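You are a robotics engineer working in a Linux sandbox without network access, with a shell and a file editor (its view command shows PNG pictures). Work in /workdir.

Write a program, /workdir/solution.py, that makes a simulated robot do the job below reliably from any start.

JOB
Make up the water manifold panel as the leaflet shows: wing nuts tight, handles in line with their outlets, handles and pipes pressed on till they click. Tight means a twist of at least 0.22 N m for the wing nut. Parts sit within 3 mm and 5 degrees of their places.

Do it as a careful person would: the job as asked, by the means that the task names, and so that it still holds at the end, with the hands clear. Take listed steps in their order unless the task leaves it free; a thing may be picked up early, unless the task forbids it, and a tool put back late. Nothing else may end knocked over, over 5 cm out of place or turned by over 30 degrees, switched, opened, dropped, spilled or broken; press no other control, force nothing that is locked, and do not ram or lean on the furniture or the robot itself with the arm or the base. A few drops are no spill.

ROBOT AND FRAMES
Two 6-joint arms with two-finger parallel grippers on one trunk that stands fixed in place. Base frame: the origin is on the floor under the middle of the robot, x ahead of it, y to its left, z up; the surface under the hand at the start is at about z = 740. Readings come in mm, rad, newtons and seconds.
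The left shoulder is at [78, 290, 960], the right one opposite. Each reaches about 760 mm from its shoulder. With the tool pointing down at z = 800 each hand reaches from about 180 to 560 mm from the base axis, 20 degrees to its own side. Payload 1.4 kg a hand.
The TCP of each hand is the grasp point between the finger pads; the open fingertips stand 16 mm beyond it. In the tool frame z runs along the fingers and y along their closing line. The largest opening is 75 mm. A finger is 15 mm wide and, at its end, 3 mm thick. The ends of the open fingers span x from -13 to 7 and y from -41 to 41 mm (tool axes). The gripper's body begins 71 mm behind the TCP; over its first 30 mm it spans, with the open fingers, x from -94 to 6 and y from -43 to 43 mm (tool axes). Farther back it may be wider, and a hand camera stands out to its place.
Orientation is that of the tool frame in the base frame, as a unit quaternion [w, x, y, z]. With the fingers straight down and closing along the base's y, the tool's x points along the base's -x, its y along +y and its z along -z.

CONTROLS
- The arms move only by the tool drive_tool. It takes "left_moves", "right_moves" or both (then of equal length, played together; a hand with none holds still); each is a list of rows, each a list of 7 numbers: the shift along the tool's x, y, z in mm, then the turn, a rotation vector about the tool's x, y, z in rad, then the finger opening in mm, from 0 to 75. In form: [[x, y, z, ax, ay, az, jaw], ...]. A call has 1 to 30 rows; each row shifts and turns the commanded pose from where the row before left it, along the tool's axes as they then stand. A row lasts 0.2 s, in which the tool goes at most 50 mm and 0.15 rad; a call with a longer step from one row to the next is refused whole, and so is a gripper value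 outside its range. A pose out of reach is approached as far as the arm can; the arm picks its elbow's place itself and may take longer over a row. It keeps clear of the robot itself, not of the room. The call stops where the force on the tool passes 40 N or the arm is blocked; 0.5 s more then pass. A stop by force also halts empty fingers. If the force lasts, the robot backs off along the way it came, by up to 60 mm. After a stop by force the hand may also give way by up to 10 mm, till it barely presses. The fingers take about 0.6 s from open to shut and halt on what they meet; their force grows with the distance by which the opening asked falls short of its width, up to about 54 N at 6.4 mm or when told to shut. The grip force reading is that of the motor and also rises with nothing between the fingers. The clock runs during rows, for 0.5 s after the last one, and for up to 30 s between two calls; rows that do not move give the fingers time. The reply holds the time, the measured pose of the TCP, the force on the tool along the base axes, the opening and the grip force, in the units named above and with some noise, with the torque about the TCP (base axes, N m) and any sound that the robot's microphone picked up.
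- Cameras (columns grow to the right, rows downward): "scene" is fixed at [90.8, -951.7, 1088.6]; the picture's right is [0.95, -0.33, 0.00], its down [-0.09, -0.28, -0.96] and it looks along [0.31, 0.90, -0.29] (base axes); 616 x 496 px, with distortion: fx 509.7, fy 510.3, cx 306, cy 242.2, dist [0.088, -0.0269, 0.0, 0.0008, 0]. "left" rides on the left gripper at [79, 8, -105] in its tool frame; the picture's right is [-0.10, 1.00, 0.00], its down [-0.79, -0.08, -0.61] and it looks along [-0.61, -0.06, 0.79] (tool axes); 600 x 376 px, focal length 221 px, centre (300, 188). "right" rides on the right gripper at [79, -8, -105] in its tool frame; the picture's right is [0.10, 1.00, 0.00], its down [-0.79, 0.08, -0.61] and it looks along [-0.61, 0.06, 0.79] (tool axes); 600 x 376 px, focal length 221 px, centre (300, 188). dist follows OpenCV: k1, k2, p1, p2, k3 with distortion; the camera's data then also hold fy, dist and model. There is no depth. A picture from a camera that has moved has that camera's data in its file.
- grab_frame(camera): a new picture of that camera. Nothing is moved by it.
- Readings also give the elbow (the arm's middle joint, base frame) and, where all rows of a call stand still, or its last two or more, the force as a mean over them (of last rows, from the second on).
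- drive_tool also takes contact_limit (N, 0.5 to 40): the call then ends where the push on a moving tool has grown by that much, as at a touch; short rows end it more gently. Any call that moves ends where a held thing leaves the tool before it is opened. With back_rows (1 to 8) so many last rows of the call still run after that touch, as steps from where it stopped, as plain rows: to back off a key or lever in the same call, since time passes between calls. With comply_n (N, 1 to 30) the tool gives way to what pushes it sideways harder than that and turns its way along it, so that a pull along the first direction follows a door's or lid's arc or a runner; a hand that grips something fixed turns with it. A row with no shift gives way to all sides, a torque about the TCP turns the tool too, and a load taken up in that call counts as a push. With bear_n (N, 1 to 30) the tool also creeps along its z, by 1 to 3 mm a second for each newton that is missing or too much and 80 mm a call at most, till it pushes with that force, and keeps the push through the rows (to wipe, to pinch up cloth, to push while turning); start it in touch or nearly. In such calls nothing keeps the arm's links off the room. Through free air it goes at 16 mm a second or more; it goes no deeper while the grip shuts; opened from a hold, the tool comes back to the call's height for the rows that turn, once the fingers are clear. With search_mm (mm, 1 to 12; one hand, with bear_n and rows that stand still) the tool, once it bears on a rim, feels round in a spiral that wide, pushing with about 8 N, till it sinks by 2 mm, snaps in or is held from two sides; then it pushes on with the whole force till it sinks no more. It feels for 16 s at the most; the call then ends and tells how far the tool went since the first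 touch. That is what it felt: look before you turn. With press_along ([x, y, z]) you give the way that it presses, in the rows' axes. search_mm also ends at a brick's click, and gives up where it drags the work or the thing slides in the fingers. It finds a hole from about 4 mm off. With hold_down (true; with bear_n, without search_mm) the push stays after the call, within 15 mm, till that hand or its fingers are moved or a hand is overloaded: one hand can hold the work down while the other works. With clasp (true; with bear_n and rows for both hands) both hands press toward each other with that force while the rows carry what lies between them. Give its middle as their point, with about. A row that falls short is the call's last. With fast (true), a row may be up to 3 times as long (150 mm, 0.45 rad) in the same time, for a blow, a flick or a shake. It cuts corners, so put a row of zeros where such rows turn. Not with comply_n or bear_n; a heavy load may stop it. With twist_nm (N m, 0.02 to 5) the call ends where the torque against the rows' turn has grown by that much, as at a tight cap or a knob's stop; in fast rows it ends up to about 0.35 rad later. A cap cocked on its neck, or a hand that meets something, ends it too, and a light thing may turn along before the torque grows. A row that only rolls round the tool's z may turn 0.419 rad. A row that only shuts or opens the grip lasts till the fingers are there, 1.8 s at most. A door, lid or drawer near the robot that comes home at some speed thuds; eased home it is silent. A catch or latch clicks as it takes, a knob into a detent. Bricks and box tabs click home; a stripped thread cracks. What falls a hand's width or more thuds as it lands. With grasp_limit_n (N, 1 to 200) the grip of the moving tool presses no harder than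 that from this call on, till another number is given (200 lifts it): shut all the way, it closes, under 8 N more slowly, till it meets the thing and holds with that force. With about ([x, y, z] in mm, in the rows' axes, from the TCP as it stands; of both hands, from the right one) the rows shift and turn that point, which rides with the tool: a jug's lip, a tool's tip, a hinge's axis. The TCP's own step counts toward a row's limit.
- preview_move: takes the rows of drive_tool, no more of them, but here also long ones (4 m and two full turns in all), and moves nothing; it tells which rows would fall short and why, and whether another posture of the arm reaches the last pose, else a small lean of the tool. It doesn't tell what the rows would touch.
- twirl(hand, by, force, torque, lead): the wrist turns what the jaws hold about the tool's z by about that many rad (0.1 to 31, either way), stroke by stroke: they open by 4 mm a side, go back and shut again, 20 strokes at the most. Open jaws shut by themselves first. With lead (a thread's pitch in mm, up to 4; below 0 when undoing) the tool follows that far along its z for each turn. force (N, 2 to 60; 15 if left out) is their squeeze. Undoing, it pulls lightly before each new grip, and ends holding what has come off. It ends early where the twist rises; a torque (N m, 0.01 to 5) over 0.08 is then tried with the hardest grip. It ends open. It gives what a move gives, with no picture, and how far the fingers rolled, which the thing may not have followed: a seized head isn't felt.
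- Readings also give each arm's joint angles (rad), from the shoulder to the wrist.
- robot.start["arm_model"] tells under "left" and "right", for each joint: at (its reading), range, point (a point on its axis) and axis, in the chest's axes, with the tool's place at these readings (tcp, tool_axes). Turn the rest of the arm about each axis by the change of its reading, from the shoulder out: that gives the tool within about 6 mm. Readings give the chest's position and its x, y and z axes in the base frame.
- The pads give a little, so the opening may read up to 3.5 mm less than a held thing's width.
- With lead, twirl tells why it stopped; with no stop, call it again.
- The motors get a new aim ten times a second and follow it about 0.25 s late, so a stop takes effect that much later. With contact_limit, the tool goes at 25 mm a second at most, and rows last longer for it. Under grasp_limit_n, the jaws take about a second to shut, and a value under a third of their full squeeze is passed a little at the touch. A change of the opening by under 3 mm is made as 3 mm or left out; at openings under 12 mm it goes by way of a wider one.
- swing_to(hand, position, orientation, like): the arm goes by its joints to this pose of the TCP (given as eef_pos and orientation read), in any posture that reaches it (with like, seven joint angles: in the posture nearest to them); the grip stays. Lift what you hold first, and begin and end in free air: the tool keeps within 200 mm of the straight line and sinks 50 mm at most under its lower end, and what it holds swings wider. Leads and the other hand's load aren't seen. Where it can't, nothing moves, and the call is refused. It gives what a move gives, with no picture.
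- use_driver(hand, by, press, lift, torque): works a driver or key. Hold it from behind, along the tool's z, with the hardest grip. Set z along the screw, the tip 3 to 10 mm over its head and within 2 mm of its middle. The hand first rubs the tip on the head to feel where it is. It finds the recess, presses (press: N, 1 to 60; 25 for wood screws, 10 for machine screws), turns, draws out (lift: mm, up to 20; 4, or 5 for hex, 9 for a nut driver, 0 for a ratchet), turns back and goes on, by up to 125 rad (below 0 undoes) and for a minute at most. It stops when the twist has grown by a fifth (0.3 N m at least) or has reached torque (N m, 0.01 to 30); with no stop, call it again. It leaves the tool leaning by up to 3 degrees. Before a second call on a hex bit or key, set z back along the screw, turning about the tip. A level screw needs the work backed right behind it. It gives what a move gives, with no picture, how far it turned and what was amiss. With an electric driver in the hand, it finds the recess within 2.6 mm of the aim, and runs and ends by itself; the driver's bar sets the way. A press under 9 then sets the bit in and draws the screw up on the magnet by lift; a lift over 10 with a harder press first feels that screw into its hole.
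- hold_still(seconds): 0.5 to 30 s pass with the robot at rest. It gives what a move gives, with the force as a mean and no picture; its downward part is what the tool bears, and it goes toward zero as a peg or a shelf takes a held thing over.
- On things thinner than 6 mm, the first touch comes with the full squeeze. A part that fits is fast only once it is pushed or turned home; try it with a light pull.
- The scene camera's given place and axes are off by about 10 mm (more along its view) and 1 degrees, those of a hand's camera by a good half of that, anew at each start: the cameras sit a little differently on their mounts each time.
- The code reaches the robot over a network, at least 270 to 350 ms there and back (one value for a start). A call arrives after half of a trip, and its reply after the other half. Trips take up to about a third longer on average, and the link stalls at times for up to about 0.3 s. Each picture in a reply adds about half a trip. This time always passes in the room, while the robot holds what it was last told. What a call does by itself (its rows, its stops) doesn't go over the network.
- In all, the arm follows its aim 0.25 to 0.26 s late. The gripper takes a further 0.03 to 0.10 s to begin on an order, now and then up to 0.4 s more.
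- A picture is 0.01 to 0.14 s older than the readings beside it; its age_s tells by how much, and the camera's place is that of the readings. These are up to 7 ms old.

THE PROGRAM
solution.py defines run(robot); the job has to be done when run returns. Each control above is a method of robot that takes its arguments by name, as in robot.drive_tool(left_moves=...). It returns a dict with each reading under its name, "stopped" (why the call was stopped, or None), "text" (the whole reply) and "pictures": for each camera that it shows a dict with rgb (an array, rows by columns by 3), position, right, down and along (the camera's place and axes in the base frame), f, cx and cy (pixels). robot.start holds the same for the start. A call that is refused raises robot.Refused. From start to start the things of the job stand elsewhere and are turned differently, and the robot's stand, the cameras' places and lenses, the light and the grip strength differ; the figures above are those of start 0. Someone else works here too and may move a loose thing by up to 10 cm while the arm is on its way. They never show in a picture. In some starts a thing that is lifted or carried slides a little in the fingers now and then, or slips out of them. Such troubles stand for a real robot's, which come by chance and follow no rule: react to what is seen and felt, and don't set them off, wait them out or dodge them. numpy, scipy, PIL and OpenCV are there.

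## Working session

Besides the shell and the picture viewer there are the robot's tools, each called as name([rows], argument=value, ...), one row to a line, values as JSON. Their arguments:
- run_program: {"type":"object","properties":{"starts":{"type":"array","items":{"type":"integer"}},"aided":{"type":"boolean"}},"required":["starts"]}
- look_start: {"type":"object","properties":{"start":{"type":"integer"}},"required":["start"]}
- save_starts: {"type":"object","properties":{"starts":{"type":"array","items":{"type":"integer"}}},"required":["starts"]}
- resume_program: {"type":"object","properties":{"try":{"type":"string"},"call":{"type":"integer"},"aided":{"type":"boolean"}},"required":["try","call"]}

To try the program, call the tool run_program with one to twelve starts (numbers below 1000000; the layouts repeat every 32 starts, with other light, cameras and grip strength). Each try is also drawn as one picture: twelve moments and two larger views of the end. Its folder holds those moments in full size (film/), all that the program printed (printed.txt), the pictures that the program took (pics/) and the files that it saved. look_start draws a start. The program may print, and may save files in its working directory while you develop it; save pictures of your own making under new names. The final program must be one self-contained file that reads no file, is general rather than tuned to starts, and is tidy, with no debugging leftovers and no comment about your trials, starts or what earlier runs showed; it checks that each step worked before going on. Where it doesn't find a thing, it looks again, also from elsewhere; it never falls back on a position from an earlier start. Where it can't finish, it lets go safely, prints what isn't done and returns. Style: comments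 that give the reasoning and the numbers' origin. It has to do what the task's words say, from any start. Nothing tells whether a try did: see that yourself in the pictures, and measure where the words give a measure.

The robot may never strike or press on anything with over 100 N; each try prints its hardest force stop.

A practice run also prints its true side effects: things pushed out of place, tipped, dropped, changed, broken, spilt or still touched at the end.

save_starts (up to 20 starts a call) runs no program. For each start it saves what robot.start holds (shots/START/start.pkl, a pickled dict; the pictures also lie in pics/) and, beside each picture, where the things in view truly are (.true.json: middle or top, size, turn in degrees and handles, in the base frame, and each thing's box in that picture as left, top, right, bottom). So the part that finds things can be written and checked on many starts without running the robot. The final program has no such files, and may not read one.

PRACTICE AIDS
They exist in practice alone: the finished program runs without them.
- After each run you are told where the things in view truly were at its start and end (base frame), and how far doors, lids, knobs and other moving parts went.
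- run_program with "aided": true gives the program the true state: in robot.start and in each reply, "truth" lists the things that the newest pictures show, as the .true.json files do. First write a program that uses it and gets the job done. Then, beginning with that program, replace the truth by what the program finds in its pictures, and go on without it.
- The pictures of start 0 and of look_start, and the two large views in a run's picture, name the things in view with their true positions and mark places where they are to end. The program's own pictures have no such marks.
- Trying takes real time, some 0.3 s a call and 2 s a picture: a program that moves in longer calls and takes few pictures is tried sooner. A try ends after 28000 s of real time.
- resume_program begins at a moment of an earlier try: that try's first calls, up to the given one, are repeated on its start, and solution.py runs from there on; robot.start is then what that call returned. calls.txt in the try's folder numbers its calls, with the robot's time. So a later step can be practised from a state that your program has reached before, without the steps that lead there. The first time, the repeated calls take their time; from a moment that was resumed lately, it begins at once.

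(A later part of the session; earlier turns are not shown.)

```bash
cd /workdir; cat src/arm.py src/plan.py
```

```text
# ---------------------------------------------------------------- moving

class Trouble(Exception):
    """A step did not work; the message says how."""


class Slipped(Trouble):
    """What the hand held is gone."""


def tool(azimuth, lean, roll=0):
    """The fingers lean from straight down toward the azimuth, and the hand is rolled about them."""
    return spin(UP, azimuth) @ spin([0, -1, 0], lean) @ spin(UP, roll) @ DOWN


def poses(R, p):
    T = np.zeros(np.broadcast_shapes(R.shape[:-2], np.shape(p)[:-1]) + (4, 4))
    T[..., :3, :3], T[..., :3, 3], T[..., 3, 3] = R, p, 1
    return T


def moved(T, shift):
    return poses(T[..., :3, :3], T[..., :3, 3] + shift)


def backed(T, way):
    return moved(T, -way * T[..., :3, 2])


def apart(A, B):
    """The distance and the angle between two poses."""
    return np.linalg.norm(A[:3, 3] - B[:3, 3]), np.linalg.norm(rotvec(A[:3, :3].T @ B[:3, :3]))


def blend(A, B, shares):
    v = rotvec(A[:3, :3].T @ B[:3, :3])
    return [pose(A[:3, :3] @ rot(v * t), A[:3, 3] + (B[:3, 3] - A[:3, 3]) * t) for t in shares]


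def between(A, B, step, turn):
    """Poses from A to B; the last steps shrink, since a joint that stops from speed overshoots by chance."""
    distance, angle = apart(A, B)
    rows, steps = max(distance / step, angle / turn), [min(1.5 / step, 1)]
    while sum(steps) < rows:
        steps.append(min(steps[-1] * 1.7, 1))
    return blend(A, B, np.cumsum(steps[::-1]) / sum(steps))


class Arm(Limb):
    """Poses given to it are true ones; its aim is the pose last commanded, in the readings' terms."""
    # By how much the aim may lead each joint before it turns, in rad, by the readings. The elbow's
    # sign is opposite so that, in a tremor, it takes back most of what the shoulder moves the hand.
    FRICTION = np.array([3.5, 9, -10, 12, 12, 14]) / 1000
    SOFT = np.array([3, 2.8, 2.2, 55, 47, 45]) / 1000   # rad by which each joint lags for a N m, likewise
    TREMOR = np.array([3, -2.8, 2.5, -2.1, 1.7, -1.4, 1.1, -0.9, 0])
    CLEAR = 10   # mm that a travelling hand keeps beyond its margins, as it trails and cuts corners

    def __init__(self, world, robot, hand):
        super().__init__(world, robot.start, hand)
        self.robot, self.side = robot, 1 if hand == 'left' else -1
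        self.aim, self.jaw = read_pose(robot.start, hand), 75.0
        self.other, self.reply, self.sounds = None, robot.start, ''
        self.hold(None)
        self.rest = np.array([-1.05, -0.2, 1.9, 1.35, np.pi / 2, 0])   # hand down, out at its own side

    @property
    def read(self):
        return self.chain.fk(self.q)

    @property
    def lead(self):
        return self.chain.ik(self.aim)[0] - self.q

    @property
    def column(self):
        return self.chain.point[0], self.T[:3, 3]

    @property
    def parked(self):
        return self.chain.point[0], self.chain.fk(self.rest)[:3, 3]

    @property
    def force(self):
        return np.linalg.norm(self.reply.get(self.hand + '_mean force', self.reply[self.hand + '_force']))

    def hold(self, part):
        self.held, self.trim = part, 0
        self.bear(0)

    def bear(self, push):
        """From now on the tool is to push straight down with so many N: that counts as a load below zero."""
        self.load, self._T = (self.held.kind.mass if self.held else 0) - push / 9.81, None

    def sag(self, q):
        """By how much the aim must lead each joint to bear the load."""
        p, axes, T = self._joints(q)
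        point = carry(T @ self.held.local, self.held.shape.middle[None]) if self.held else T[:3, 3]
        return self.trim + self.SOFT * (np.cross(point - p, 9.81e-3 * self.load * UP) * axes).sum(1)

    def _note(self, reply):
        self.sounds += str(reply.get('heard', ''))
        for arm in self, self.other:
            arm.reply = reply
            arm.set(arm.chain.ik(read_pose(reply, arm.hand))[0], reply[arm.hand + '_opening'])
        return reply['stopped']

    def _call(self, rows, **how):
        return self._note(self.robot.drive_tool(**{self.hand + '_moves': [[*map(float, row), self.jaw] for row in rows]}, **how))

    def take_aim(self):
        """Names the aim outright, where the tool stands: rows only add to it, and a stop leaves it unknown."""
        aim = self.chain.fk(self.q + self.sag(self.q))
        with suppress(self.robot.Refused):
            self._note(self.robot.swing_to(hand=self.hand, position=aim[:3, 3].tolist(), like=self.reply[self.hand + '_joint angles'],
                                           orientation=np.roll(Rot.from_matrix(aim[:3, :3]).as_quat(), 1).tolist()))
            self.aim = aim

    def drive(self, aims, rest=0, **how):
        """Runs through these aims and rests; returns why it was stopped, if it was."""
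        rows, reached = [], [self.aim]
        for a, b in zip([self.aim, *aims], aims):   # a row may go 50 mm and 0.15 rad
            for aim in blend(a, b, np.linspace(0, 1, int(max(np.divide(apart(a, b), (49, 0.149)))) + 2)[1:]):
                step = inv(reached[-1]) @ aim   # the robot takes a row to 0.1 mm; the next one makes up the rest
                rows.append(np.r_[step[:3, 3].round(1), rotvec(step[:3, :3]).round(4)])
                reached.append(reached[-1] @ nudge(np.roll(rows[-1], 3)))
        rows += [np.zeros(6)] * rest
        for first in range(0, len(rows), 30):
            stopped = self._call(rows[first:first + 30], **how)
            self.aim = reached[:first + 31][-1]
            if stopped:   # the arm falls back to where it was stopped, and about there lies its new aim
                self._call(np.zeros((2, 6)))
                self.aim = self.read
            if self.held is not None and self.jaw == 0 and self.opening < 0.6 * self.held.width - 2:
                raise Slipped('the %s slipped out of the fingers' % self.held.name)
            if stopped:
                return stopped

    def grip(self, opening):
        self.jaw = float(np.clip(opening, 0, 75))
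        self.drive([], 2)

    def line(self, T, step=10, rest=1, **how):
        """Goes straight to a pose, keeping the lead that the aim has over the soft joints."""
        return self.drive(between(self.aim, self.chain.fk(self.reading(T) + self.lead), step, 0.1), rest, **how)

    def follow(self, way, **how):
        """Moves along a curve from where it stands; the aim leads each joint by its friction, so that it keeps to it."""
        q = np.array([self.q] + [self.reading(T) for T in way])
        leads = 0.8 * abs(self.FRICTION) * np.tanh(np.gradient(q, axis=0) / 0.004)
        leads[0] *= 0.5
        return self.drive(self.chain.fk(q + leads), 1, **how)

    def relax(self):
        """Takes the aim back to where the tool is, so that it no longer pushes."""
        T = self.T
        self.bear(0)
        q = self.reading(T)
        if abs((self.q + self.lead - q) / self.FRICTION).max() > 1:
            self.drive(between(self.aim, self.chain.fk(q), 12, 0.1), 1)

    def settle(self, T, shake=3):
        """Goes to a pose exactly: a dying tremor of the aim leaves each joint in the middle of its friction."""
        q = self.reading(T)
        goal = self.chain.fk(q + self.sag(q))
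        way = between(self.aim, goal, 6, 0.09) + [goal] * 4
        tremor = np.r_[np.zeros(max(len(way) - len(self.TREMOR), 0)), self.TREMOR.clip(-shake, shake)]
        q = self.chain.ik(np.array(way + [goal] * (len(tremor) - len(way))))[0]
        stopped = self.drive(self.chain.fk(q + np.outer(tremor, self.FRICTION)))
        if stopped:
            raise Trouble('the %s arm was %s' % (self.hand, stopped))

    def line_up(self, T):
        """Settles in free air till the joints happen to stop right, and learns how a heavy load drags on them."""
        for _ in range(4):
            self.settle(T, 2.5)
            self.trim += 0.6 * (self.reading(T) - self.q) * (self.load > 0)
            if np.less(apart(self.T, T), (1.3, 0.017)).all():
                break

    def reaches(self, T, relief):
        """The room to the joints' limits at these poses; below 0 also where the forearm comes too low,
        or where the fingers' roots, which the robot reckons as wide open, come near its stand."""
        room = self.room(T)
        roots = carry(inv(self._base()) @ T, np.array([(x, y, -62) for x in (-92, 6) for y in (-68, 68)]))
        room[(roots[..., ::2] < np.add(relief.STAND, 5)).all(2).any(1)] = -1
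        near = np.nonzero(room > 0)[0]
        if len(near):
            F = self.chain.frames(self.chain.ik(inv(self._base()) @ T[near])[0])[2]
            elbow, joint = self.chain.point[2:4]
            forearm = carry(self._base() @ F, joint + np.outer([-0.1, 0, 0.1, 0.2, 0.35], elbow - joint))
            room[near[(forearm[..., 2] - relief.top(forearm, -2)).min(1) < 50]] = -1
        return room

    def clearance(self, T, relief):
        """How far the hand and what it holds stay beyond their margins at each of these poses."""
        T = T.astype('f4')
        clear = (relief.gap(carry(T, skin(max(self.opening, self.jaw))), 1) - SKIN_MARGIN).min(1)
        if self.held is not None:
            clear = np.minimum(clear, relief.gap(carry(T @ self.held.local, self.held.shape.points), 1).min(1) - 2)
        return clear

    def way_out(self, q, relief):
        """Joint angles along the straight line by which the hand gets from q into free air: back, or up with a load."""
        T, way = self.true(q), np.arange(0, 80, 3)
        T = moved(T, np.outer(way, -T[:3, 2] if self.held is None else UP))
        clear, room = self.clearance(T, relief), self.room(T)
        able = np.cumprod((clear > min(clear[0], 3) - 1.5) & (room > min(room[0], 0.03) - 0.01))
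        last = np.where(able, clear.clip(None, self.CLEAR) - way / 50, -99).argmax()
        return self.chain.ik(inv(self._base()) @ T[:last + 1])[0] - self._bend(q)

    def way_to(self, q, relief):
        """A free way to q in three legs: out, across by the joints with the shoulder raised as needed, and in.

        Returns the joint angles along it and the share of full speed at each, or None."""
        out, into = self.way_out(self.q, relief), self.way_out(q, relief)[::-1]
        t, ways = np.linspace(0, 1, 121)[:, None], []
        for lift, early in [(0, 0)] + [(lift, early) for lift in (0.06, 0.15, 0.3, 0.5) for early in (0, 0.15)]:
            along = np.clip((t - early) / (1 - 2 * early), 0, 1)
            way = out[-1] + (into[0] - out[-1]) * along
            way[:, 1] -= lift * np.sin(np.pi * np.minimum(np.minimum(t, 1 - t) * 2, 0.5))[:, 0]
            T = self._base() @ self.chain.fk(way + self._bend(self.q) * (1 - along) + self._bend(q) * along)
            clear = self.clearance(T, relief)
            ends, gone = clear[[0, -1]], np.linalg.norm(T[:, None, :3, 3] - T[[0, -1], :3, 3], axis=2)
            if (clear > (np.minimum(ends, 3) - 1.5 + gone / 20).min(1).clip(None, 4)).all():
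                spare = (clear - (ends - 1.5 + gone / 3).min(1).clip(None, self.CLEAR)).min()
                ways.append((spare - lift, way, clear))
                if spare >= 0:
                    break
        if ways:
            _, way, clear = max(ways, key=lambda way: way[0])
            pace = np.r_[[0.25] * len(out), np.interp(clear, [3, self.CLEAR + 2], [0.3, 1]), [0.25] * len(into)]
            return np.vstack([out, way, into]), pace

    def go(self, T, relief, rest=3):
        """Takes the hand through free air to a pose."""
        self.take_aim()
        q = self.reading(T)
        plan = self.way_to(q, relief)
        if plan is None:
            raise Trouble('no free way for the %s arm' % self.hand)
        way, pace = plan
        A = self.chain.fk(way)
        turns = np.arccos(np.clip((np.einsum('nij,nij->n', A[1:, :3, :3], A[:-1, :3, :3]) - 1) / 2, -1, 1))
        steps = np.r_[0, np.maximum(np.linalg.norm(np.diff(A[:, :3, 3], axis=0), axis=1) / 36, turns / 0.13)] + 1e-6
        gone = np.cumsum(steps)   # in rows at full speed; the pace takes about three rows to change
        rows = np.cumsum(steps / (pace + 0.45 * abs(gone - gone[:, None])).min(1))
        way += self.lead + np.outer(gone / gone[-1], self.sag(q) - self.lead)
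        at = np.linspace(0, rows[-1], int(rows[-1]) + 2)[1:]
        stopped = self.drive(self.chain.fk(np.array([np.interp(at, rows, joint) for joint in way.T]).T), rest)
        # Friction alone reads up to about 15 N; more than that, with the aim well ahead, is a touch.
        if self.force > 17 and abs((self.lead - self.sag(q)) / self.FRICTION).max() > 2.5:
            self.relax()
            stopped = 'it touched something'
        if stopped or apart(self.T, T)[0] > 25:
            raise Trouble('the %s arm fell short: %s' % (self.hand, stopped))

    def picture(self):
        reply = self.robot.grab_frame(camera=self.hand)
        self.sounds += str(reply.get('heard', ''))
        view = View(self, reply['pictures'][self.hand])
        self.set(view.q)
        self.age()
        return view


# ---------------------------------------------------------------- grips and routes

X, Y, Z = np.eye(3)
NEVER = 1e3   # the cost of what cannot be done


def round_about(axis, first, angles):
    return [spin(axis, a) @ first for a in np.radians(angles)]


class Kind:
    """A sort of part: its shape, how it can lie, what turns leave it the same, and how it can be held.

    A pinch is a point of the part, the closing lines through it, its width there, how far
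    beyond the TCP that point may lie, and a cost that grows as the hold gets less sure.
    grips[i, k] is the tool's pose in the part's axes: the i-th way to hold it, in its k-th like copy.
    least is the share of its edges that a search must match; grey parts match other things more easily."""
    CLEAR = 5   # mm between each open finger and the part

    def __init__(self, name, shape, rests, same, pinches, least=0.35, mass=0.0, topples=False):
        self.name, self.shape, self.least, self.mass, self.topples = name, shape, least, mass, topples
        self.small = shape.radius < 30
        self.rests = [self.resting(spin(X, np.radians(a))) for a in rests]
        self.same = np.array([pose(R, shape.middle * Z - R @ (shape.middle * Z)) for R in same])
        self.flip = pose(spin(X, np.pi), shape.middle - spin(X, np.pi) @ shape.middle)
        self.pattern = Pattern(shape)
        grips = []
        for point, lines, width, depths, cost in pinches:
            for y in lines:
                for z in round_about(y, unit(np.cross(y, np.cross(y, Z)) if abs(y[2]) < 0.9 else X), range(0, 360, 10)):
                    R = np.array([np.cross(y, z), y, z]).T
                    # The pad's middle lies 2 mm to the fingers' wide side; near their tips it holds less well.
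                    grips += [(pose(R, point - R @ [-2 + max(d - 10, 0) / 2, 0, d]), width, d, cost + max(d - 6, 0) ** 2 / 40) for d in depths]
        T, width, depth, cost = map(np.array, zip(*grips))
        fits = shape.depth(carry(T, skin(width)), 1).max(1) < 0.8
        for way in (0, 8, 16, 28):
            fits[fits] = shape.depth(carry(backed(T[fits], way), skin(width[fits] + 2 * self.CLEAR)), 3).max(1) < -2
        self.grips, self.width, self.depth, self.cost = self.same @ T[fits, None], width[fits], depth[fits], cost[fits]
        self.opening = self.width + 2 * self.CLEAR

    def distrust(self, way):
        """A grip has failed: from now on it and those like it cost more."""
        alike = (self.grips[:, :, :3, 2] @ self.grips[way, 0, :3, 2] > 0.9).any(1)
        self.cost += 2 * (alike & (self.width == self.width[way]) & (self.depth >= self.depth[way]))

    def resting(self, R):
        """The pose in which the part, turned so, touches a plane with its middle over the origin."""
        return pose(R, np.r_[-(R @ self.shape.middle)[:2], -(self.shape.corners @ R[2]).min()])


def manifold_kind(colour):
    side = 1 if colour == RED else -1
    # The middle branch lies under the centre of mass; the body offers room between the branches.
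    pinches = [(np.array([side * x, 0, 0]), round_about(X, k * Y, range(-30, 31, 10)), 20.3, (8,), 0) for x in (33, 41) for k in (1, -1)]
    pinches += [(np.array([0, y, 0]), round_about(Y, k * X, range(-30, 31, 10)), 30.4, (8,), 0.6) for y in (25, -25) for k in (1, -1)]
    return Kind('hot manifold' if colour == RED else 'cold manifold', manifold_shape(colour), (0,), [np.eye(3)], pinches, 0.4, 0.3)


def bar_kind():
    pinches = [(np.array([x, 0, z]), [Y], 16, depths, abs(x) / 60 + cost) for x in (-45, -36, -26, 0, 26, 36, 45) for z in (3.5, 8.5)
               for depths, cost in (((8, 11), 0), ((12.5,), 3))]
    pinches += [(np.array([x, 0, 6]), [Z], 12, (8, 11, 12.5), abs(x) / 60) for x in (-42, -24, 0, 24, 42)]
    same = [spin(Z, a) @ spin(X, b) for a in (0, np.pi) for b in (0, np.pi)]
    return Kind('clamp bar', bar_shape(), (0, 90), same, pinches, 0.48, topples=True)


def nut_kind():
    # The wings' tips slope, so the very ends of the fingers are good for turning it but hardly for lifting it.
    pinches = [(np.array([0, 0, 6.5]), [Y], 14.8, (8, 11), 0), (np.array([0, 0, 13.5]), [X], 37.6, (8, 10.5), 0.3),
               (np.array([0, 0, 14.5]), [X], 37.6, (12.5,), 7)]
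    return Kind('wing nut', nut_shape(), (0, 90, 180), [np.eye(3), spin(Z, np.pi)], pinches, 0.53)


def handle_kind(colour):
    pinches = [(np.array([0, 0, 10]), [Y], 16, (7, 10, 12), 0), (np.array([0, 0, 10]), [X], 39.6, (7, 10, 12), 0.1),
               (np.array([0, 0, 8.5]), [Z, -Z], 17, (10,), 0.1)]
    return Kind('red handle' if colour == RED else 'blue handle', handle_shape(colour), (0, 87, 180),
                [np.eye(3), spin(Z, np.pi)], pinches)


def pipe_kind(colour):
    pinches = [(np.array([0, 0, 72]), [X], 16, (0, 9), 0)]
    same = [spin(Z, a) @ spin(X, b) for a in np.radians(range(0, 360, 15)) for b in (0, np.pi)]
    return Kind('red pipe' if colour == RED else 'blue pipe', pipe_shape(colour), (0, 90), same, pinches, 0.42)


def lean_of(T):
    return np.arccos(np.clip(-T[..., 2, 2], -1, 1))


def pose_costs(arm, relief, T, opening, rise):
    """What it costs to have the open hand at each of these poses, and to get to and from them."""
    shape, opening, T = T.shape[:-2], np.broadcast_to(opening, T.shape[:-2]).ravel(), T.reshape(-1, 4, 4)
    lean, cost = lean_of(T), np.full(len(T), 2 * NEVER)
    # The gripper's body meets the bench at a lean of about 55 degrees; only higher up can it lean more.
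    ok = np.nonzero(lean < np.minimum(0.95 + (T[:, 2, 3] - BOARD_Z).clip(0) / 150, 1.5))[0]
    room, slack = np.full((2, len(T)), 9.)
    for way in (lambda T: T, lambda T: backed(T, 35), lambda T: moved(T, rise * UP)):
        room[ok] = np.minimum(room[ok], arm.reaches(way(T[ok]), relief))
        ok = ok[room[ok] > 0.04]
    for way in (0, 14, 35):
        slack[ok] = np.minimum(slack[ok], relief.slack(backed(T[ok], way), opening[ok]))
        cost[ok] = NEVER + 0.55 - slack[ok]   # tells a search how near it has come
        ok = ok[slack[ok] > 0.55]
    blind = relief.hides((backed(T[ok], 15) @ arm.lens)[:, :3, 3], T[ok, :3, 3], 45, 2)
    # A closing line that slopes shoves the part with its lower finger.
    cost[ok] = (lean[ok] / 0.6) ** 2 + 1.2 / slack[ok] ** 2 + 0.08 / room[ok] + 3 * T[ok, 2, 1] ** 2 + 2 * blind
    return cost.reshape(shape)


def picks(arm, relief, bare, part):
    """For each way to hold the part: the cost and the pose of the best pick where it lies.

    bare is the relief without the part: on it, the jaws must be free to shut. In a tight place
    the hand may stand somewhat askew or aside, as the shutting jaws square the part."""
    kind = part.kind
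    way, copy = np.nonzero(arm.room(part.T @ kind.grips) > -0.3)
    way, copy = (index[lean_of(part.T @ kind.grips[way, copy]) < 1.6] for index in (way, copy))
    small = min(25 / kind.shape.radius, 1)
    usual = np.array([0.22, 0.07, 0.3 * small, 4, 3, 3, 4])   # turns, shifts and the gap beside each finger
    off, tried = np.zeros((len(way), 7)), []
    for turn in range(4):
        pinch = pose(None, [-2, 0, 10])
        T = part.T @ kind.grips[way, copy] @ pinch @ poses(rot(off[:, :3]), off[:, 3:6]) @ inv(pinch)
        opening = np.minimum(kind.width[way] + 2 * (kind.CLEAR + off[:, 6]), 75)
        cost = pose_costs(arm, relief, T, opening, 30) + ((off / usual) ** 2).sum(1)
        for share in (0, 0.5):
            ok = np.nonzero(cost < NEVER)[0]
            cost[ok] += NEVER * (bare.slack(T[ok], kind.width[way[ok]] * (1 - share) + opening[ok] * share) < 0.2)
        tried.append((way, cost, T))
        if not len(way) or cost.min() < 2 and not turn:
            break
        parents = np.repeat(np.argsort(cost)[:250], 14)
        way, copy = way[parents], copy[parents]
        off = (off[parents] + DICE.normal(size=(len(way), 7)) * usual * 0.7 ** (turn + 1)).clip(-1.8 * usual, 1.8 * usual)
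        off[:, 5] = np.maximum(off[:, 5], np.minimum(kind.depth[way] - 13, 0))   # the pads must still cover it
    way, cost, T = map(np.concatenate, zip(*tried))
    best = [(2 * NEVER, None)] * len(kind.grips)
    for i in np.argsort(-cost):
        best[way[i]] = cost[i], T[i]
    return best


def eased(places, grips, kind):
    """The poses in which to let a part go so that it settles at these places.

    A small part rights itself from about 40 degrees, so up to 18 of a strong lean are saved.
    A bar that was taken up on its edge is let go 43 degrees from flat; it falls flat from 53."""
    T = places @ grips
    axis, tilt = unit(np.cross(UP, T[..., :3, 2]) + 1e-9), (lean_of(T) - 0.45).clip(0, 0.31) * kind.small
    if kind.topples:
        axis = places[..., :3, 0] * np.sign((places[..., :3, 0] * axis).sum(-1, keepdims=True))
        tilt = 0.75 * (abs(T[..., 2, 1] * places[..., 2, 2]) > 0.9)
    R = rot((axis * tilt[..., None]).reshape(-1, 3)).reshape(T.shape[:-2] + (3, 3))
    middle = carry(places, kind.shape.middle[None])[..., 0, :]
    return poses(R, middle - np.einsum('...ij,...j->...i', R, middle) + (0.5 + 10 * tilt[..., None]) * UP) @ places


def shoves(arm, relief, bare):
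    """The cost, first pose and shift of the best push of the shut fingers that takes a cornered part into the open.

    The part is what the relief has more than the bare one. I reckon that it goes straight, or 2 mm aside along a wall."""
    own = (relief.height > bare.height).astype('u1')
    floor = np.median(bare.height[own > 0])
    free = cv2.distanceTransform((abs(bare.height - floor) < 3).astype('u1'), cv2.DIST_L2, 3).ravel().clip(0, 25)
    walls = cv2.erode(bare.height, np.ones((5, 5))).ravel() > floor + 3
    rim = max(cv2.findContours(own, cv2.RETR_EXTERNAL, cv2.CHAIN_APPROX_NONE)[0], key=len)[:, 0, ::-1]
    dx, dy = (slope[tuple(rim.T)] for slope in np.gradient(cv2.GaussianBlur(own.astype('f4'), (0, 0), 2)))
    rim = rim + relief.CORNER

    def rate(place, slant, back, length, *attitude):
        k = (place * (len(rim) - 1)).astype(int)
        way = spin(UP, np.arctan2(dy, dx)[k] + slant)[..., 0]
        gone = rim[::len(rim) // 40 + 1] + np.linspace(0, 1, 7)[:, None, None, None] * (way[:, :2] * length[:, None])[:, None]
        blocked, room = walls[bare.cells(gone)].sum(2), free[bare.cells(gone[::6])]
        far = np.linalg.norm(gone[::6].mean(2) - arm.chain.point[0, :2], axis=2)
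        before, after = room.min(2) + room.mean(2) - ((far - 360) / 35) ** 2   # about 360 mm out the hand can lean every way
        tip, shift, R = np.c_[rim[k], 0 * k] - way * back[:, None], way * (back + length)[:, None], tool(*attitude)
        shares = np.linspace(0, 1, 7)
        tip[:, 2] = bare.top(tip + shares[:, None, None] * shift, 2).max(0) + 3.5
        T = poses(R, tip - R @ [1, 0, FINGER[0, 0]])
        cost = 3 * NEVER * ((blocked > blocked[0]).any(0) | (after < before + 3) | (tip[:, 2] > relief.top(rim[k], 3) - 4))
        for share in shares:
            ok = np.nonzero(cost < 2 * NEVER)[0]
            cost[ok] = np.maximum(cost[ok], pose_costs(arm, bare if share else relief, moved(T[ok], share * shift[ok]), 0, 30))
        return cost + (3 * slant ** 2 + back / 8 + length / 30 - (after - before) / 3) * (cost < NEVER), T, shift

    # The rubber tips hold on a face while they push within about 35 degrees of square to it.
    low, high = np.array([(0, 1), (-0.6, 0.6), (5, 28), (12, 70), (-4, 4), (0, 0.95), (-4, 4)]).T
    trials = DICE.uniform(low, high, (20000, 7))
    for size in 0.4, 0.25, 0.15, 0.1, 0.06, 0.04, 0.02, 0.01:   # each young trial differs from its parent in some respects
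        best = trials[np.argsort(rate(*trials.T)[0])[:120]]
        steps = DICE.normal(size=(2400, 7)) * (DICE.random((2400, 7)) < 0.4) * size * (high - low)
        trials = np.vstack([best, (np.repeat(best, 20, 0) + steps).clip(low, high)])
    return min(zip(*rate(*trials.T)), key=lambda shove: shove[0])


class Route:
    """The cheapest way of a part to one of its goals, set down and gripped anew as often as needed."""
    REGRIP = 4   # what one more stop on the way costs

    def __init__(self, part, picks, reliefs, goals, goal_costs, stops):
        kind, self.part, self.reliefs = part.kind, part, reliefs
        self.picks = picks
        self.places = {arm: np.broadcast_to(goals[:, None, None], (len(goals),) + kind.grips.shape) for arm in reliefs}
        self.then = {arm: goal_costs(arm, reliefs[arm], goals[:, None, None] @ kind.grips, kind.opening[:, None]) for arm in reliefs}
        self.goals = len(goals)
        self._choose()
        if self.cost > 2 * self.REGRIP and len(stops):
            self._add_stops(stops[:, None, None])
            self._choose()

    def _costs(self, arm, T):
        return pose_costs(arm, self.reliefs[arm], T, self.part.kind.opening[:, None], 30)

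    def _add_stops(self, stops):
        kind, arms = self.part.kind, list(self.reliefs)
        drops = eased(stops, kind.grips, kind)
        up = np.array([self._costs(arm, stops @ kind.grips).min(2) + kind.cost for arm in arms])
        down = np.array([self._costs(arm, drops @ kind.grips) + self.REGRIP for arm in arms])
        onward = np.array([self.then[arm].min((0, 2)) for arm in arms])
        for _ in range(4):
            value = (up + onward[:, None]).min((0, 2))
            onward = np.minimum(onward, (down.min(3) + value[:, None]).min(1))
        self.stops = stops[:, 0, 0]
        for arm, costs in zip(arms, down):
            self.places[arm] = np.concatenate([self.places[arm], drops])
            self.then[arm] = np.concatenate([self.then[arm], costs + value[:, None, None]])

    def _choose(self):
        kind = self.part.kind
        totals = {arm: [pick[0] for pick in self.picks[arm]] + kind.cost + self.then[arm].min((0, 2)) for arm in self.reliefs}
        self.arm = arm = min(totals, key=lambda arm: totals[arm].min())
        self.way, self.cost = totals[arm].argmin(), totals[arm].min()
        then = self.then[arm][:, self.way]
        place, copy = np.unravel_index(then.argmin(), then.shape)
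        if self.cost >= NEVER:
            return
        self.pick = inv(self.part.T) @ self.picks[arm][self.way][1]
        # Of the like copies of the grip, one is the pick's as the part lies, and one suits the next place.
        self.grip = min(kind.grips[self.way], key=lambda G: np.dot(apart(G, self.pick), (1, 100)))
        self.hold = kind.grips[self.way, copy]
        self.goal = place if place < self.goals else None
        self.target = self.places[arm][place, self.way, copy]
        self.settled = self.target if place < self.goals else self.stops[place - self.goals]
```

```bash
cd /workdir; cat src/work.py src/space.py
```

```text
# ---------------------------------------------------------------- looking

class Part(Thing):
    def __init__(self, world, kind):
        super().__init__(world, kind.name, kind.shape)
        self.kind, self.seat = kind, None   # the seat is set once it is fitted
        self.way = self.home = None         # how it was last gripped, and where first
        self.cornered = False               # no grip was found for it where it lies
        self.colour = kind.shape.stuff[0]
        self.tight, self.stalls = False, 0  # of a nut: how many strokes in a row the twist has ended

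    @property
    def width(self):
        return self.kind.width[self.way]

    @property
    def middle(self):
        return carry(self.T, self.shape.middle[None])[0]

    def doubt(self, yaw, tilt, level, height):
        """The covariance of its pose when it may have turned about its middle and shifted."""
        A = adjoint(pose(None, self.shape.middle))
        return A @ spread(self.T[2, :3], yaw, tilt, level, height) @ A.T

    def lay(self, T, carrier, *doubt):
        self.put(T, 0, carrier)
        self.loosen(self.doubt(*doubt))
        self.misses = 0


class Lookout:
    """The robot with all that it knows about the work, and how it comes to know it."""
    SURE, LOST = 0.55, 0.36   # a thing's share of matched edges: it is surely there; it is not
    HIGH = MAT_Z + 125        # the fingers keep above this till all tall things are found

    def __init__(self, robot):
        self.robot, self.world = robot, World()
        self.surveyed = self.troubled = False
        self.arms = left, right = [Arm(self.world, robot, hand) for hand in ('left', 'right')]
        left.other, right.other = right, left
        for arm in self.arms:   # its own fingers tell how each camera sits
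            view = View(arm, robot.start['pictures'][arm.hand])
            arm.set(view.q)
            self.world.fit(view, [arm.fingers], 3, 32)
        self.panel, self.tray = Thing(self.world, 'panel', panel_shape()), Thing(self.world, 'tray', tray_shape())
        self.leaflet = Ghost(leaflet_shape(), pose(None, [190, 0, BENCH_Z - MAT_Z]), self.tray)   # till seen: right behind it

        def several(kind, count):
            return [Part(self.world, kind) for _ in range(count)]

        self.manifolds = {colour: several(manifold_kind(colour), 1) for colour in (RED, BLUE)}
        self.pipes = {colour: several(pipe_kind(colour), 3) for colour in (RED, BLUE)}
        self.handles = {colour: several(handle_kind(colour), 3) for colour in (RED, BLUE)}
        self.bars, self.nuts = several(bar_kind(), 2), several(nut_kind(), 2)
        self.parts = [m for m in self.world.members if isinstance(m, Part)]
        Thing(self.world, 'stand', stand_shape(), 0, rough=True).local = np.eye(4)
        self.blank = self.world.save()

    def standing(self, but=()):
        """All that has been found and is not in a hand."""
        return [t for t in self.world.things() if not isinstance(t.carrier, Arm) and t not in but]

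    def loose(self):
        return [part for part in self.parts if part.seat is None and part.local is not None]

    def relief(self, posts=(), but=(), more=()):
        return Relief(self.standing(but) + [self.leaflet] * (self.tray.local is not None) + list(more), posts)

    def nearest(self, point):
        return min(self.arms, key=lambda arm: np.linalg.norm(point - arm.chain.point[0]))

    def look(self, arm, watch=None, doubt=(0.08, 0.05, 2.5, 1), turns=(0,)):
        """Takes a picture and fits all that is known to it; the watched part may have moved, and turned by one of these angles."""
        world, view = self.world, arm.picture()
        things = self.standing() + [arm.fingers] + [arm.held] * (arm.held is not None)
        ground = [self.panel, self.tray] + [part for part in self.parts if part.seat is not None]
        before, fits = world.save(), []
        # Where the picture and the model disagree, the arm's play has flipped or the panel was shoved.
        for play, shove in ((0, 0), (4, 0), (1, 5)):
            world.restore(before)
            arm.loosen(play)
            self.panel.loosen(spread(Z, shove / 200, 0, shove, 0))
            view.report = world.fit(view, things)
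            share = view.share(*ground)
            fits.append((self.SURE if share is None else share - 0.05 * len(fits), view.report, world.save()))
            if fits[-1][0] >= self.SURE:
                break
        share, view.report, after = max(fits, key=lambda fit: fit[0])
        world.restore(after if share > self.LOST else before)
        if arm.held is not None:   # it may have slid along the pads or turned between them
            A = adjoint(inv(arm.held.local) @ pose(None, [0, 0, 8]))
            play, good = ([0.01, 0.05, 0.01, 2.5, 0.3, 2.5], 0.5) if arm.held.kind.small else ([0.04, 0.2, 0.06, 3.5, 0.4, 3.5], 0.76)
            self._refit(view, arm.held, A @ np.diag(np.square(play)) @ A.T, good=good)
        if watch is not None:
            self._refit(view, watch, watch.doubt(*doubt), turns)
        for thing in self.parts + [self.panel]:
            share = view.share(thing)
            if share is not None:
                thing.misses = 0 if share > self.SURE else thing.misses + (share < self.LOST)
        world.even_out(view)
        view.anchor(self.panel if self.tray.local is None else self.tray)
        return view

    def _refit(self, view, part, cov, turns=(0,), good=0.76):
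        """Fits a part that matches poorly again, with more freedom, and keeps that if it is clearly better."""
        if view.share(part) is None:
            return
        (first, length), saved = view.report[part], self.world.save()
        best = saved
        for turn in turns:
            if view.share(part) < good:   # at its true pose a part mostly matches better than this
                self.world.restore(saved)
                part.local = part.local @ pose(spin(Z, turn))
                part.loosen(cov)
                share, seen = self.world.fit(view, [part], 3).get(part, (0, 0))
                if share > max(first + 0.1, view.share(part)) and seen > max(0.7 * length, 25):
                    view.report[part], best = (share, seen), self.world.save()
        self.world.restore(best)

    def viewpoint(self, arm, target, relief, distance, low, unlike=()):
        """A near pose from which the hand's camera sees the point freely and from a new side."""
        count = 3000
        azimuth, lean, roll, u, v, far = DICE.uniform([-np.pi, 0, -np.pi, -0.3, -0.5, distance[0]],
                                                      [np.pi, 0.75, np.pi, 0.3, -0.25, distance[1]], (count, 6)).T
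        R = tool(azimuth, lean, roll)
        seen = carry(arm.lens, unit(np.c_[u, v, np.ones(count)]) * far[:, None])
        T = poses(R, target - np.einsum('nij,nj->ni', R, seen))
        T = T[T[:, 2, 3] > low + 16]
        T = T[arm.reaches(T, relief) > 0.1]
        eyes = (T @ arm.lens)[:, :3, 3]
        sights = unit(eyes - target)
        cost = np.linalg.norm((arm.chain.ik(T)[0] - arm.q) * [1, 1, 1, 0.5, 0.5, 0.3], axis=1) + 6 * (0.75 - sights[:, 2]).clip(0)
        for sight in unlike:
            cost += 6 * (0.65 - np.linalg.norm(sights - sight, axis=1)).clip(0)
        best = np.argsort(cost)[:300]
        best = best[(arm.clearance(T[best], relief) > arm.CLEAR) & ~relief.hides(eyes[best], target)]
        return T[best[0]] if len(best) else None

    def park(self, arm):
        if abs(arm.q - arm.rest).max() > 0.2:
            arm.go(arm.true(arm.rest), self.relief(), 0)

    def visit(self, arm, target, distance, low, unlike=()):
        """Takes the camera to where it sees the point, from farther off if need be; tells whether it could."""
        self.park(arm.other)
        relief = self.relief(arm.other.column)
        for more in (0, 70, 160):
            T = self.viewpoint(arm, target, relief, np.add(distance, more), low, [unit(v.camera[:3, 3] - target) for v in unlike])
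            if T is not None and arm.way_to(arm.reading(T), relief) is not None:
                arm.go(T, relief)
                return True
        return False

    def inspect(self, target, above, count=2, **how):
        """Looks closely at a point from so many sides, with the fingers at least so far above it."""
        arm, views = self.nearest(target), []
        for _ in range(count):
            if self.visit(arm, target, (165, 200), target[2] + above, views):
                views.append(self.look(arm, **how))
        return views

    def find_panel(self, arm, fresh):
        """Finds the panel by its two strips and looks at it till the arm's errors are known."""
        self.park(arm.other)
        good, tried = [], []
        for turn in range(16):
            if fresh:   # from about 300 mm out the camera sees the bench up to the leaflet; the arm pans till the strips show
                azimuth = -arm.side * (0.65, 1.0, 0.3, 1.3, 0)[turn % 5]
                p = arm.chain.point[0] + spin(UP, azimuth) @ [(330, 270, 360, 300)[turn // 5], 0, 0]
                arm.go(pose(tool(azimuth, 0.05), [p[0], p[1], MAT_Z + 240]), self.relief(arm.other.column))
            elif not self.visit(arm, self.panel.T[:3, 3], (260, 330) if good else (320, 380), self.HIGH, tried[-3:]):
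                continue
            view, saved = arm.picture(), self.world.save()
            strips = find_strips(view)
            if strips and fresh:
                hot, cold = strips
                self.panel.put(pose(spin(UP, np.arctan2(*(hot - cold)[1::-1])), (hot + cold) / 2 - 4 * UP), spread(Z, 0.2, 0.001, 40, 0.1))
            if strips and len(good) < 2:
                pin(self.world, view, self.panel, [[108.2, 0, 4], [-108.2, 0, 4]], strips, 4)
            if strips or good:
                view.report = self.world.fit(view, [self.panel, arm.fingers], 3)
            if (view.share(self.panel) or 0) > 0.5:
                fresh = False
                self.world.even_out(view)
                good.append(view)
            else:
                self.world.restore(saved)
            if not fresh:
                view.anchor(self.panel)
                tried.append(view)
            if len(good) == 4:
                return
        raise Trouble('the %s camera does not find the panel' % arm.hand)

    def track_panel(self, view):
        """Fits the panel and all that is on it from random places within the 10 cm by which it may have been moved."""
        things = [thing for thing in self.standing() if self.panel in (thing, thing.carrier)]
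        self.world.fit(view, [self.tray, view.limb.fingers])
        T, saved = self.panel.T, self.world.save()
        best = self.SURE, saved
        for k in range(60):
            shift = spin(UP, 2.4 * k) @ X * 16 * k ** 0.5   # a sunflower's spiral covers the ground evenly
            self.world.restore(saved)
            self.panel.put(moved(T @ pose(spin(Z, DICE.normal() * min(k / 50, 0.1))), shift), spread(Z, 0.12, 0.002, 16, 0.2))
            view.report = self.world.fit(view, [self.panel], 3, 34)
            if (view.share(self.panel) or 0) > self.LOST:
                view.report = self.world.fit(view, things + [self.tray])
                best = max(best, (view.share(*things) or 0, self.world.save()), key=lambda fit: fit[0])
            if best[0] > 0.7:
                break
        self.world.restore(best[1])
        return best[0] > self.SURE

    def find_panel_again(self):
        arm, views = self.nearest(self.panel.T[:3, 3]), []
        for _ in range(4):
            if self.visit(arm, self.panel.T[:3, 3], (300, 360), self.HIGH + 40, views):
                views.append(arm.picture())
                found = self.track_panel(views[-1])
                views[-1].anchor(self.tray)
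                if found:
                    self.panel.misses = 0
                    return self.inspect(self.panel.T[:3, 3], 130)
        raise Trouble('I do not find the panel again')

    def find_tray(self, arm):
        """The panel lies about in the tray's middle; the mat's rim tells where exactly."""
        T = moved(self.panel.T, (MAT_Z - BOARD_Z) * UP)
        for turn in range(6):
            guess = pose(self.panel.T[:3, :3] @ spin(Z, np.pi * (self.panel.T[0, 0] < 0)), T[:3, 3])
            if self.visit(arm, carry(guess, np.array([[-40 + 15 * turn, arm.side * 230, 0]]))[0], (290, 350), self.HIGH):
                view, saved = arm.picture(), self.world.save()
                self.world.fit(view, [self.panel, arm.fingers])
                self.tray.put(guess, spread(Z, 0.06, 0.001, 15 + 10 * turn, 0.3))
                view.report = self.world.fit(view, [self.tray, self.panel], 4, 50)
                if (view.share(self.tray) or 0) > 0.55:
                    return
                self.world.restore(saved)
        raise Trouble('I do not find the tray')

    def find_leaflet(self, views):
        """The leaflet's foot is where the bench's wood ends behind the tray."""
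        grid = np.mgrid[190:300:3, -150:151:10, 0:1][..., 0].transpose(1, 2, 0) + (BENCH_Z - MAT_Z) * UP
        wood = clues(views, self.standing(), WOOD, carry(self.tray.T, grid)).mean(1)
        self.leaflet.local[0, 3] = grid[np.argmax(wood <= 0.5 * wood.max()), 0, 0] - 3

    def recognise(self, part, views, point, reach):
        """How well the pictures show such a part near the point, its pose there, and whether it leans."""
        search = Search(views, part.kind, point, reach, self.standing([part]))
        if not search.patches:
            return 0, None, False
        T, leans = search.lying(Relief(self.standing([part])))
        return search.share(T) * (0.93 if leans else 1), T, leans

    def accept(self, part, share, T, leans):
        if share > part.kind.least:
            part.lay(T, self.tray, 0.05, 0.1 if leans else 0.015, 1.5, 1.5 if leans else 0.4)
            part.misses = 2 * (leans or share < part.kind.least + 0.08)   # then it wants a closer look
        return share > part.kind.least

    def hunches(self, kind, views, count):
        """The places that most likely hold an unknown part of this kind."""
        places = np.mgrid[-230:250:4, -520:521:4, 0:1][..., 0].transpose(1, 2, 0)
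        grid = carry(self.tray.T, places)
        grid[..., 2] = Relief(self.standing()).top(grid) + min(kind.shape.radius / 3, 20 if kind.mass else 8)
        density = clues(views, self.standing(), kind.pattern.own, grid)
        density[(places[..., 0] > self.leaflet.local[0, 3] - 10) & (abs(places[..., 1]) < 260)] = 0
        density[(abs(places[..., :2]) > [165, 400]).any(2)] *= 0.6   # the room beyond the bench shows there too
        density = cv2.GaussianBlur(density, (0, 0), kind.shape.radius / 11)
        peaks = (density == cv2.dilate(density, np.ones((int(kind.shape.radius / 4) * 2 + 1,) * 2))) & (density > 0.03)
        return grid[peaks][np.argsort(-density[peaks])[:count]]

    def pick_out(self, parts, views):
        """Finds in these pictures those of the parts that are still missing."""
        self.find_pipes(views)
        for kind in dict.fromkeys(part.kind for part in parts if part.local is None):
            missing, found = [part for part in parts if part.kind is kind and part.local is None], []
            for point in self.hunches(kind, views, 2 * len(missing) + 3):
                found.append(self.recognise(missing[0], views, point, 8 + kind.shape.radius / 3))
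                if sum(share > kind.least + 0.1 for share, _, _ in found) == len(missing):
                    break
            for share, T, leans in sorted(found, key=lambda find: -find[0]):
                taken = [part.middle for part in self.parts if part.local is not None]
                if missing and share and all(np.linalg.norm(carry(T, kind.shape.middle[None]) - p) > 14 for p in taken):
                    if self.accept(missing[0], share, T, leans):
                        missing.pop(0)

    def find_pipes(self, views):
        """Which colour of pipe stands in each of the tray's blocks, if any."""
        for x, y in [(x, side * y) for x, y in RACK for side in (1, -1)]:
            T = self.tray.T @ pose(None, [x, y, 0])
            axis = carry(T, np.outer(np.arange(26, 80, 4), UP))
            shares = {colour: clues(views, [self.panel, self.tray], colour, axis).mean() for colour in self.pipes}
            colour = max(shares, key=shares.get)
            missing = [pipe for pipe in self.pipes[colour] if pipe.local is None]
            if missing and shares[colour] > 0.4 and all(np.linalg.norm(part.middle - axis[5]) > 20 for part in self.loose()):
                missing[0].lay(T, self.tray, 0.01, 0.015, 1, 0.3)

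    def stations(self, arm):
        """Points that together show one arm's half of the tray and of the bench round it."""
        places = (150, 60), (30, 240), (90, 370), (-110, 360), (-130, 220), (-150, 70)
        return carry(self.tray.T, np.array([(x, arm.side * y, 0) for x, y in places]))

    def survey(self):
        """Calibrates each arm on the panel and looks over its half of the tray."""
        views = []
        if self.troubled:   # begin afresh, with the other arm
            self.world.restore(self.blank)
            self.arms.reverse()
        for arm in self.arms:
            arm.jaw = 0.0   # shut fingers hide least
            self.find_panel(arm, self.panel.local is None)
            if self.tray.local is None:
                self.find_tray(arm)
            own = []
            for point in self.stations(arm):
                if self.visit(arm, point, (235, 280), self.HIGH, own[-1:]):
                    own.append(self.look(arm))
            views += own
        self.find_leaflet(views)
        self.pick_out(self.parts, views)
        self.surveyed = True

    def confirm(self, part, point):
        """Looks closely for the part at a point; it stays an obstacle there while the hand is near."""
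        views = self.inspect(point, 30 + part.shape.radius / 2)
        part.local = None
        self.find_pipes(views)
        if part.local is None:
            self.accept(part, *self.recognise(part, views, point, 8 + part.shape.radius / 4))
        part.misses = 0
        return views

    def locate(self, part):
        """Finds a part anew: where I last had it, then round that place, then all over the bench."""
        last, views = self.panel.T[:3, 3], []
        if part.local is not None:
            last, views = part.middle, self.confirm(part, part.middle)
        ring = list(np.append(last[:2], MAT_Z) + spin(UP, np.arange(4) * np.pi / 2) @ [70, 0, 0]) * bool(views)
        corners = carry(self.tray.T, np.array([(x, y, 0) for x in (-150, 0, 150) for y in (-400, -170, 170, 400)]))
        rest = sorted([*corners, *self.stations(self.arms[0]), *self.stations(self.arms[1])], key=lambda p: np.linalg.norm(p - last))
        for point in ring + rest:
            if part.local is None and views:
                self.pick_out([part], views[-4:])
                if part.local is not None:
                    views += self.confirm(part, part.middle)
            if part.local is not None:
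                return
            arm = self.nearest(point)
            if self.visit(arm, point, (210, 260), self.HIGH - 20, views[-1:]):
                views.append(self.look(arm))
        raise Trouble('I do not find a %s' % part.name)

    def review(self, wanted):
        """Finds the wanted part if it is missing, and every loose one that is not where I thought."""
        if self.panel.misses >= 2:
            self.find_panel_again()
        for part in [part for part in self.loose() if part.misses >= 2 and part is not wanted]:
            with suppress(Trouble):   # it is sought again when its turn comes
                self.locate(part)
        if wanted.local is None or wanted.misses >= 2:
            self.locate(wanted)


# ---------------------------------------------------------------- free space

def _hand_points():
    """Points on the hand's skin, the side to which the jaws move each, and the margin that each wants."""
    sections = np.vstack([FINGER, [-61, -92, 5, 2.7, 31]])
    rows = []
    for z in (15.5, 13, 10, 6, 2, -3, -8, -14, -20, -27, -34, -42, -51, -61):
        x0, x1, y0, y1 = (np.interp(-z, -sections[:, 0], column) for column in sections.T[1:])
        depth = 15.5 - z
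        for x in np.linspace(x0, x1, int((x1 - x0) / (5 + depth / 8)) + 2):
            rows += [(x, side * y, z, side, 1 + depth / 16) for side in (1, -1) for y in (y0, y1)]
    rows += [(x, y, -71, 0, 6) for x in np.linspace(-94, 6, 6) for y in np.linspace(-43, 43, 6)]
    rows += [(x, y, -101, 0, 7) for x in np.linspace(-94, 6, 5) for y in (-46, 0, 46)]
    rows += [(x, y, -110, 0, 9) for x in (18, 32, 46, 60) for y in (-9, 9)]   # the camera's stalk, and the camera
    rows += [(92 + x, y, -116 + z, 0, 10) for x, z in ((-17, 0), (-9, 15), (9, 15), (17, 0), (5, -17)) for y in (-17, 0, 17)]
    rows += [(x, y, z, 0, 9) for z in (-135, -165, -200) for x, y in
             ((-5, 0), (-25, 32), (-25, -32), (-60, 38), (-60, -38), (-100, 36), (-100, -36), (-132, 15), (-132, -15))]
    rows = np.array(rows, 'f4')
    return rows[:, :3], rows[:, 3:4] * np.array([0, 0.5, 0], 'f4'), rows[:, 4]


SKIN, SKIN_OPENS, SKIN_MARGIN = _hand_points()


def skin(opening):
    return SKIN + SKIN_OPENS * np.asarray(opening, 'f4')[..., None, None]


class Relief:
    """The room as a map of heights on a 1 mm grid, as one arm has to mind it."""
    CORNER, SIZE = np.array([0, -850]), (950, 1500)
    STEPS = np.array([0, 1, 2, 4, 7, 11, 17, 24], 'f4')   # the map is also kept widened by so many mm
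    STAND = 165, 862   # the front edge and the top of the plate that carries the arms, by preview_move

    def __init__(self, things, posts=()):
        height = self.height = np.full(self.SIZE, BENCH_Z, 'f4')
        height[:self.STAND[0], 350:1350] = self.STAND[1]
        for thing in things:
            for solid in thing.shape.solids * (not thing.rough):
                self._draw(solid, thing.T)
        for p in posts:   # the other arm's foot and hand
            self._draw(rod(NONE, 2, p[:2], 125, 0, 1400), np.eye(4))
        maps = [height]
        for r in range(int(self.STEPS[-1])):
            height = cv2.dilate(height, cv2.getStructuringElement(cv2.MORPH_RECT if r % 3 == 1 else cv2.MORPH_CROSS, (3, 3)))
            if r + 1 in self.STEPS:
                maps.append(height)
        self.maps = np.array(maps).reshape(len(maps), -1)

    def _draw(self, solid, T):
        corners, normals = carry(T, solid.corners) - np.append(self.CORNER, 0), solid.normals @ T[:3, :3].T
        low, high = (np.clip(c[:2], 0, self.SIZE).astype(int) for c in (corners.min(0), corners.max(0) + 2))
        patch, up = self.height[low[0]:high[0], low[1]:high[1]], normals[:, 2] > 0.1
        if patch.size:
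            hull = cv2.convexHull(np.rint((corners[:, :2] - low)[:, ::-1] * 8).astype('i4'))
            covered = cv2.fillConvexPoly(np.zeros(patch.shape, 'u1'), hull, 1, shift=3) > 0
            x, y = (np.arange(low[k], high[k]) + self.CORNER[k] - T[k, 3] for k in (0, 1))
            faces = [(d - n[0] * x[:, None] - n[1] * y) / n[2] for n, d in zip(normals[up], solid.offsets[up])]
            np.maximum(patch, np.min(faces, 0) + T[2, 3], out=patch, where=covered)

    def cells(self, p):
        i = np.rint(p[..., :2] - self.CORNER).astype('i4')
        return i[..., 0].clip(0, self.SIZE[0] - 1) * self.SIZE[1] + i[..., 1].clip(0, self.SIZE[1] - 1)

    def top(self, p, step=0):
        return self.maps[step][self.cells(p)]

    def gap(self, p, below=2):
        """About how far points are from what stands there; at rest a gap below counts double, as heights are surer."""
        cells, gap = self.cells(p), -99
        for r, heights in zip(self.STEPS, self.maps):
            gap = np.maximum(gap, np.minimum(r + 0.5, below * (p[..., 2] - heights[cells])))
        return gap

    def slack(self, T, opening):
        """The hand's least gap at each of these poses, as a multiple of the margin that it wants."""
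        T, slack = T.astype('f4'), np.zeros(len(T))
        opening = np.broadcast_to(opening, len(T))
        for i in range(0, len(T), 500):
            part = slice(i, i + 500)
            slack[part] = (self.gap(carry(T[part], skin(opening[part]))) / SKIN_MARGIN).min(1)
        return slack

    def hides(self, eyes, p, own=25, step=4):
        """Whether something stands between each eye and its point; so many mm at the point are its own."""
        way = (eyes - p)[:, None]
        shares = (np.arange(own, 200, 3)[:, None] / np.linalg.norm(way, axis=2, keepdims=True)).clip(0, 1)
        steps = eyes[:, None] - way * (1 - shares)
        return (self.top(steps, step) > steps[..., 2]).any(1)
```

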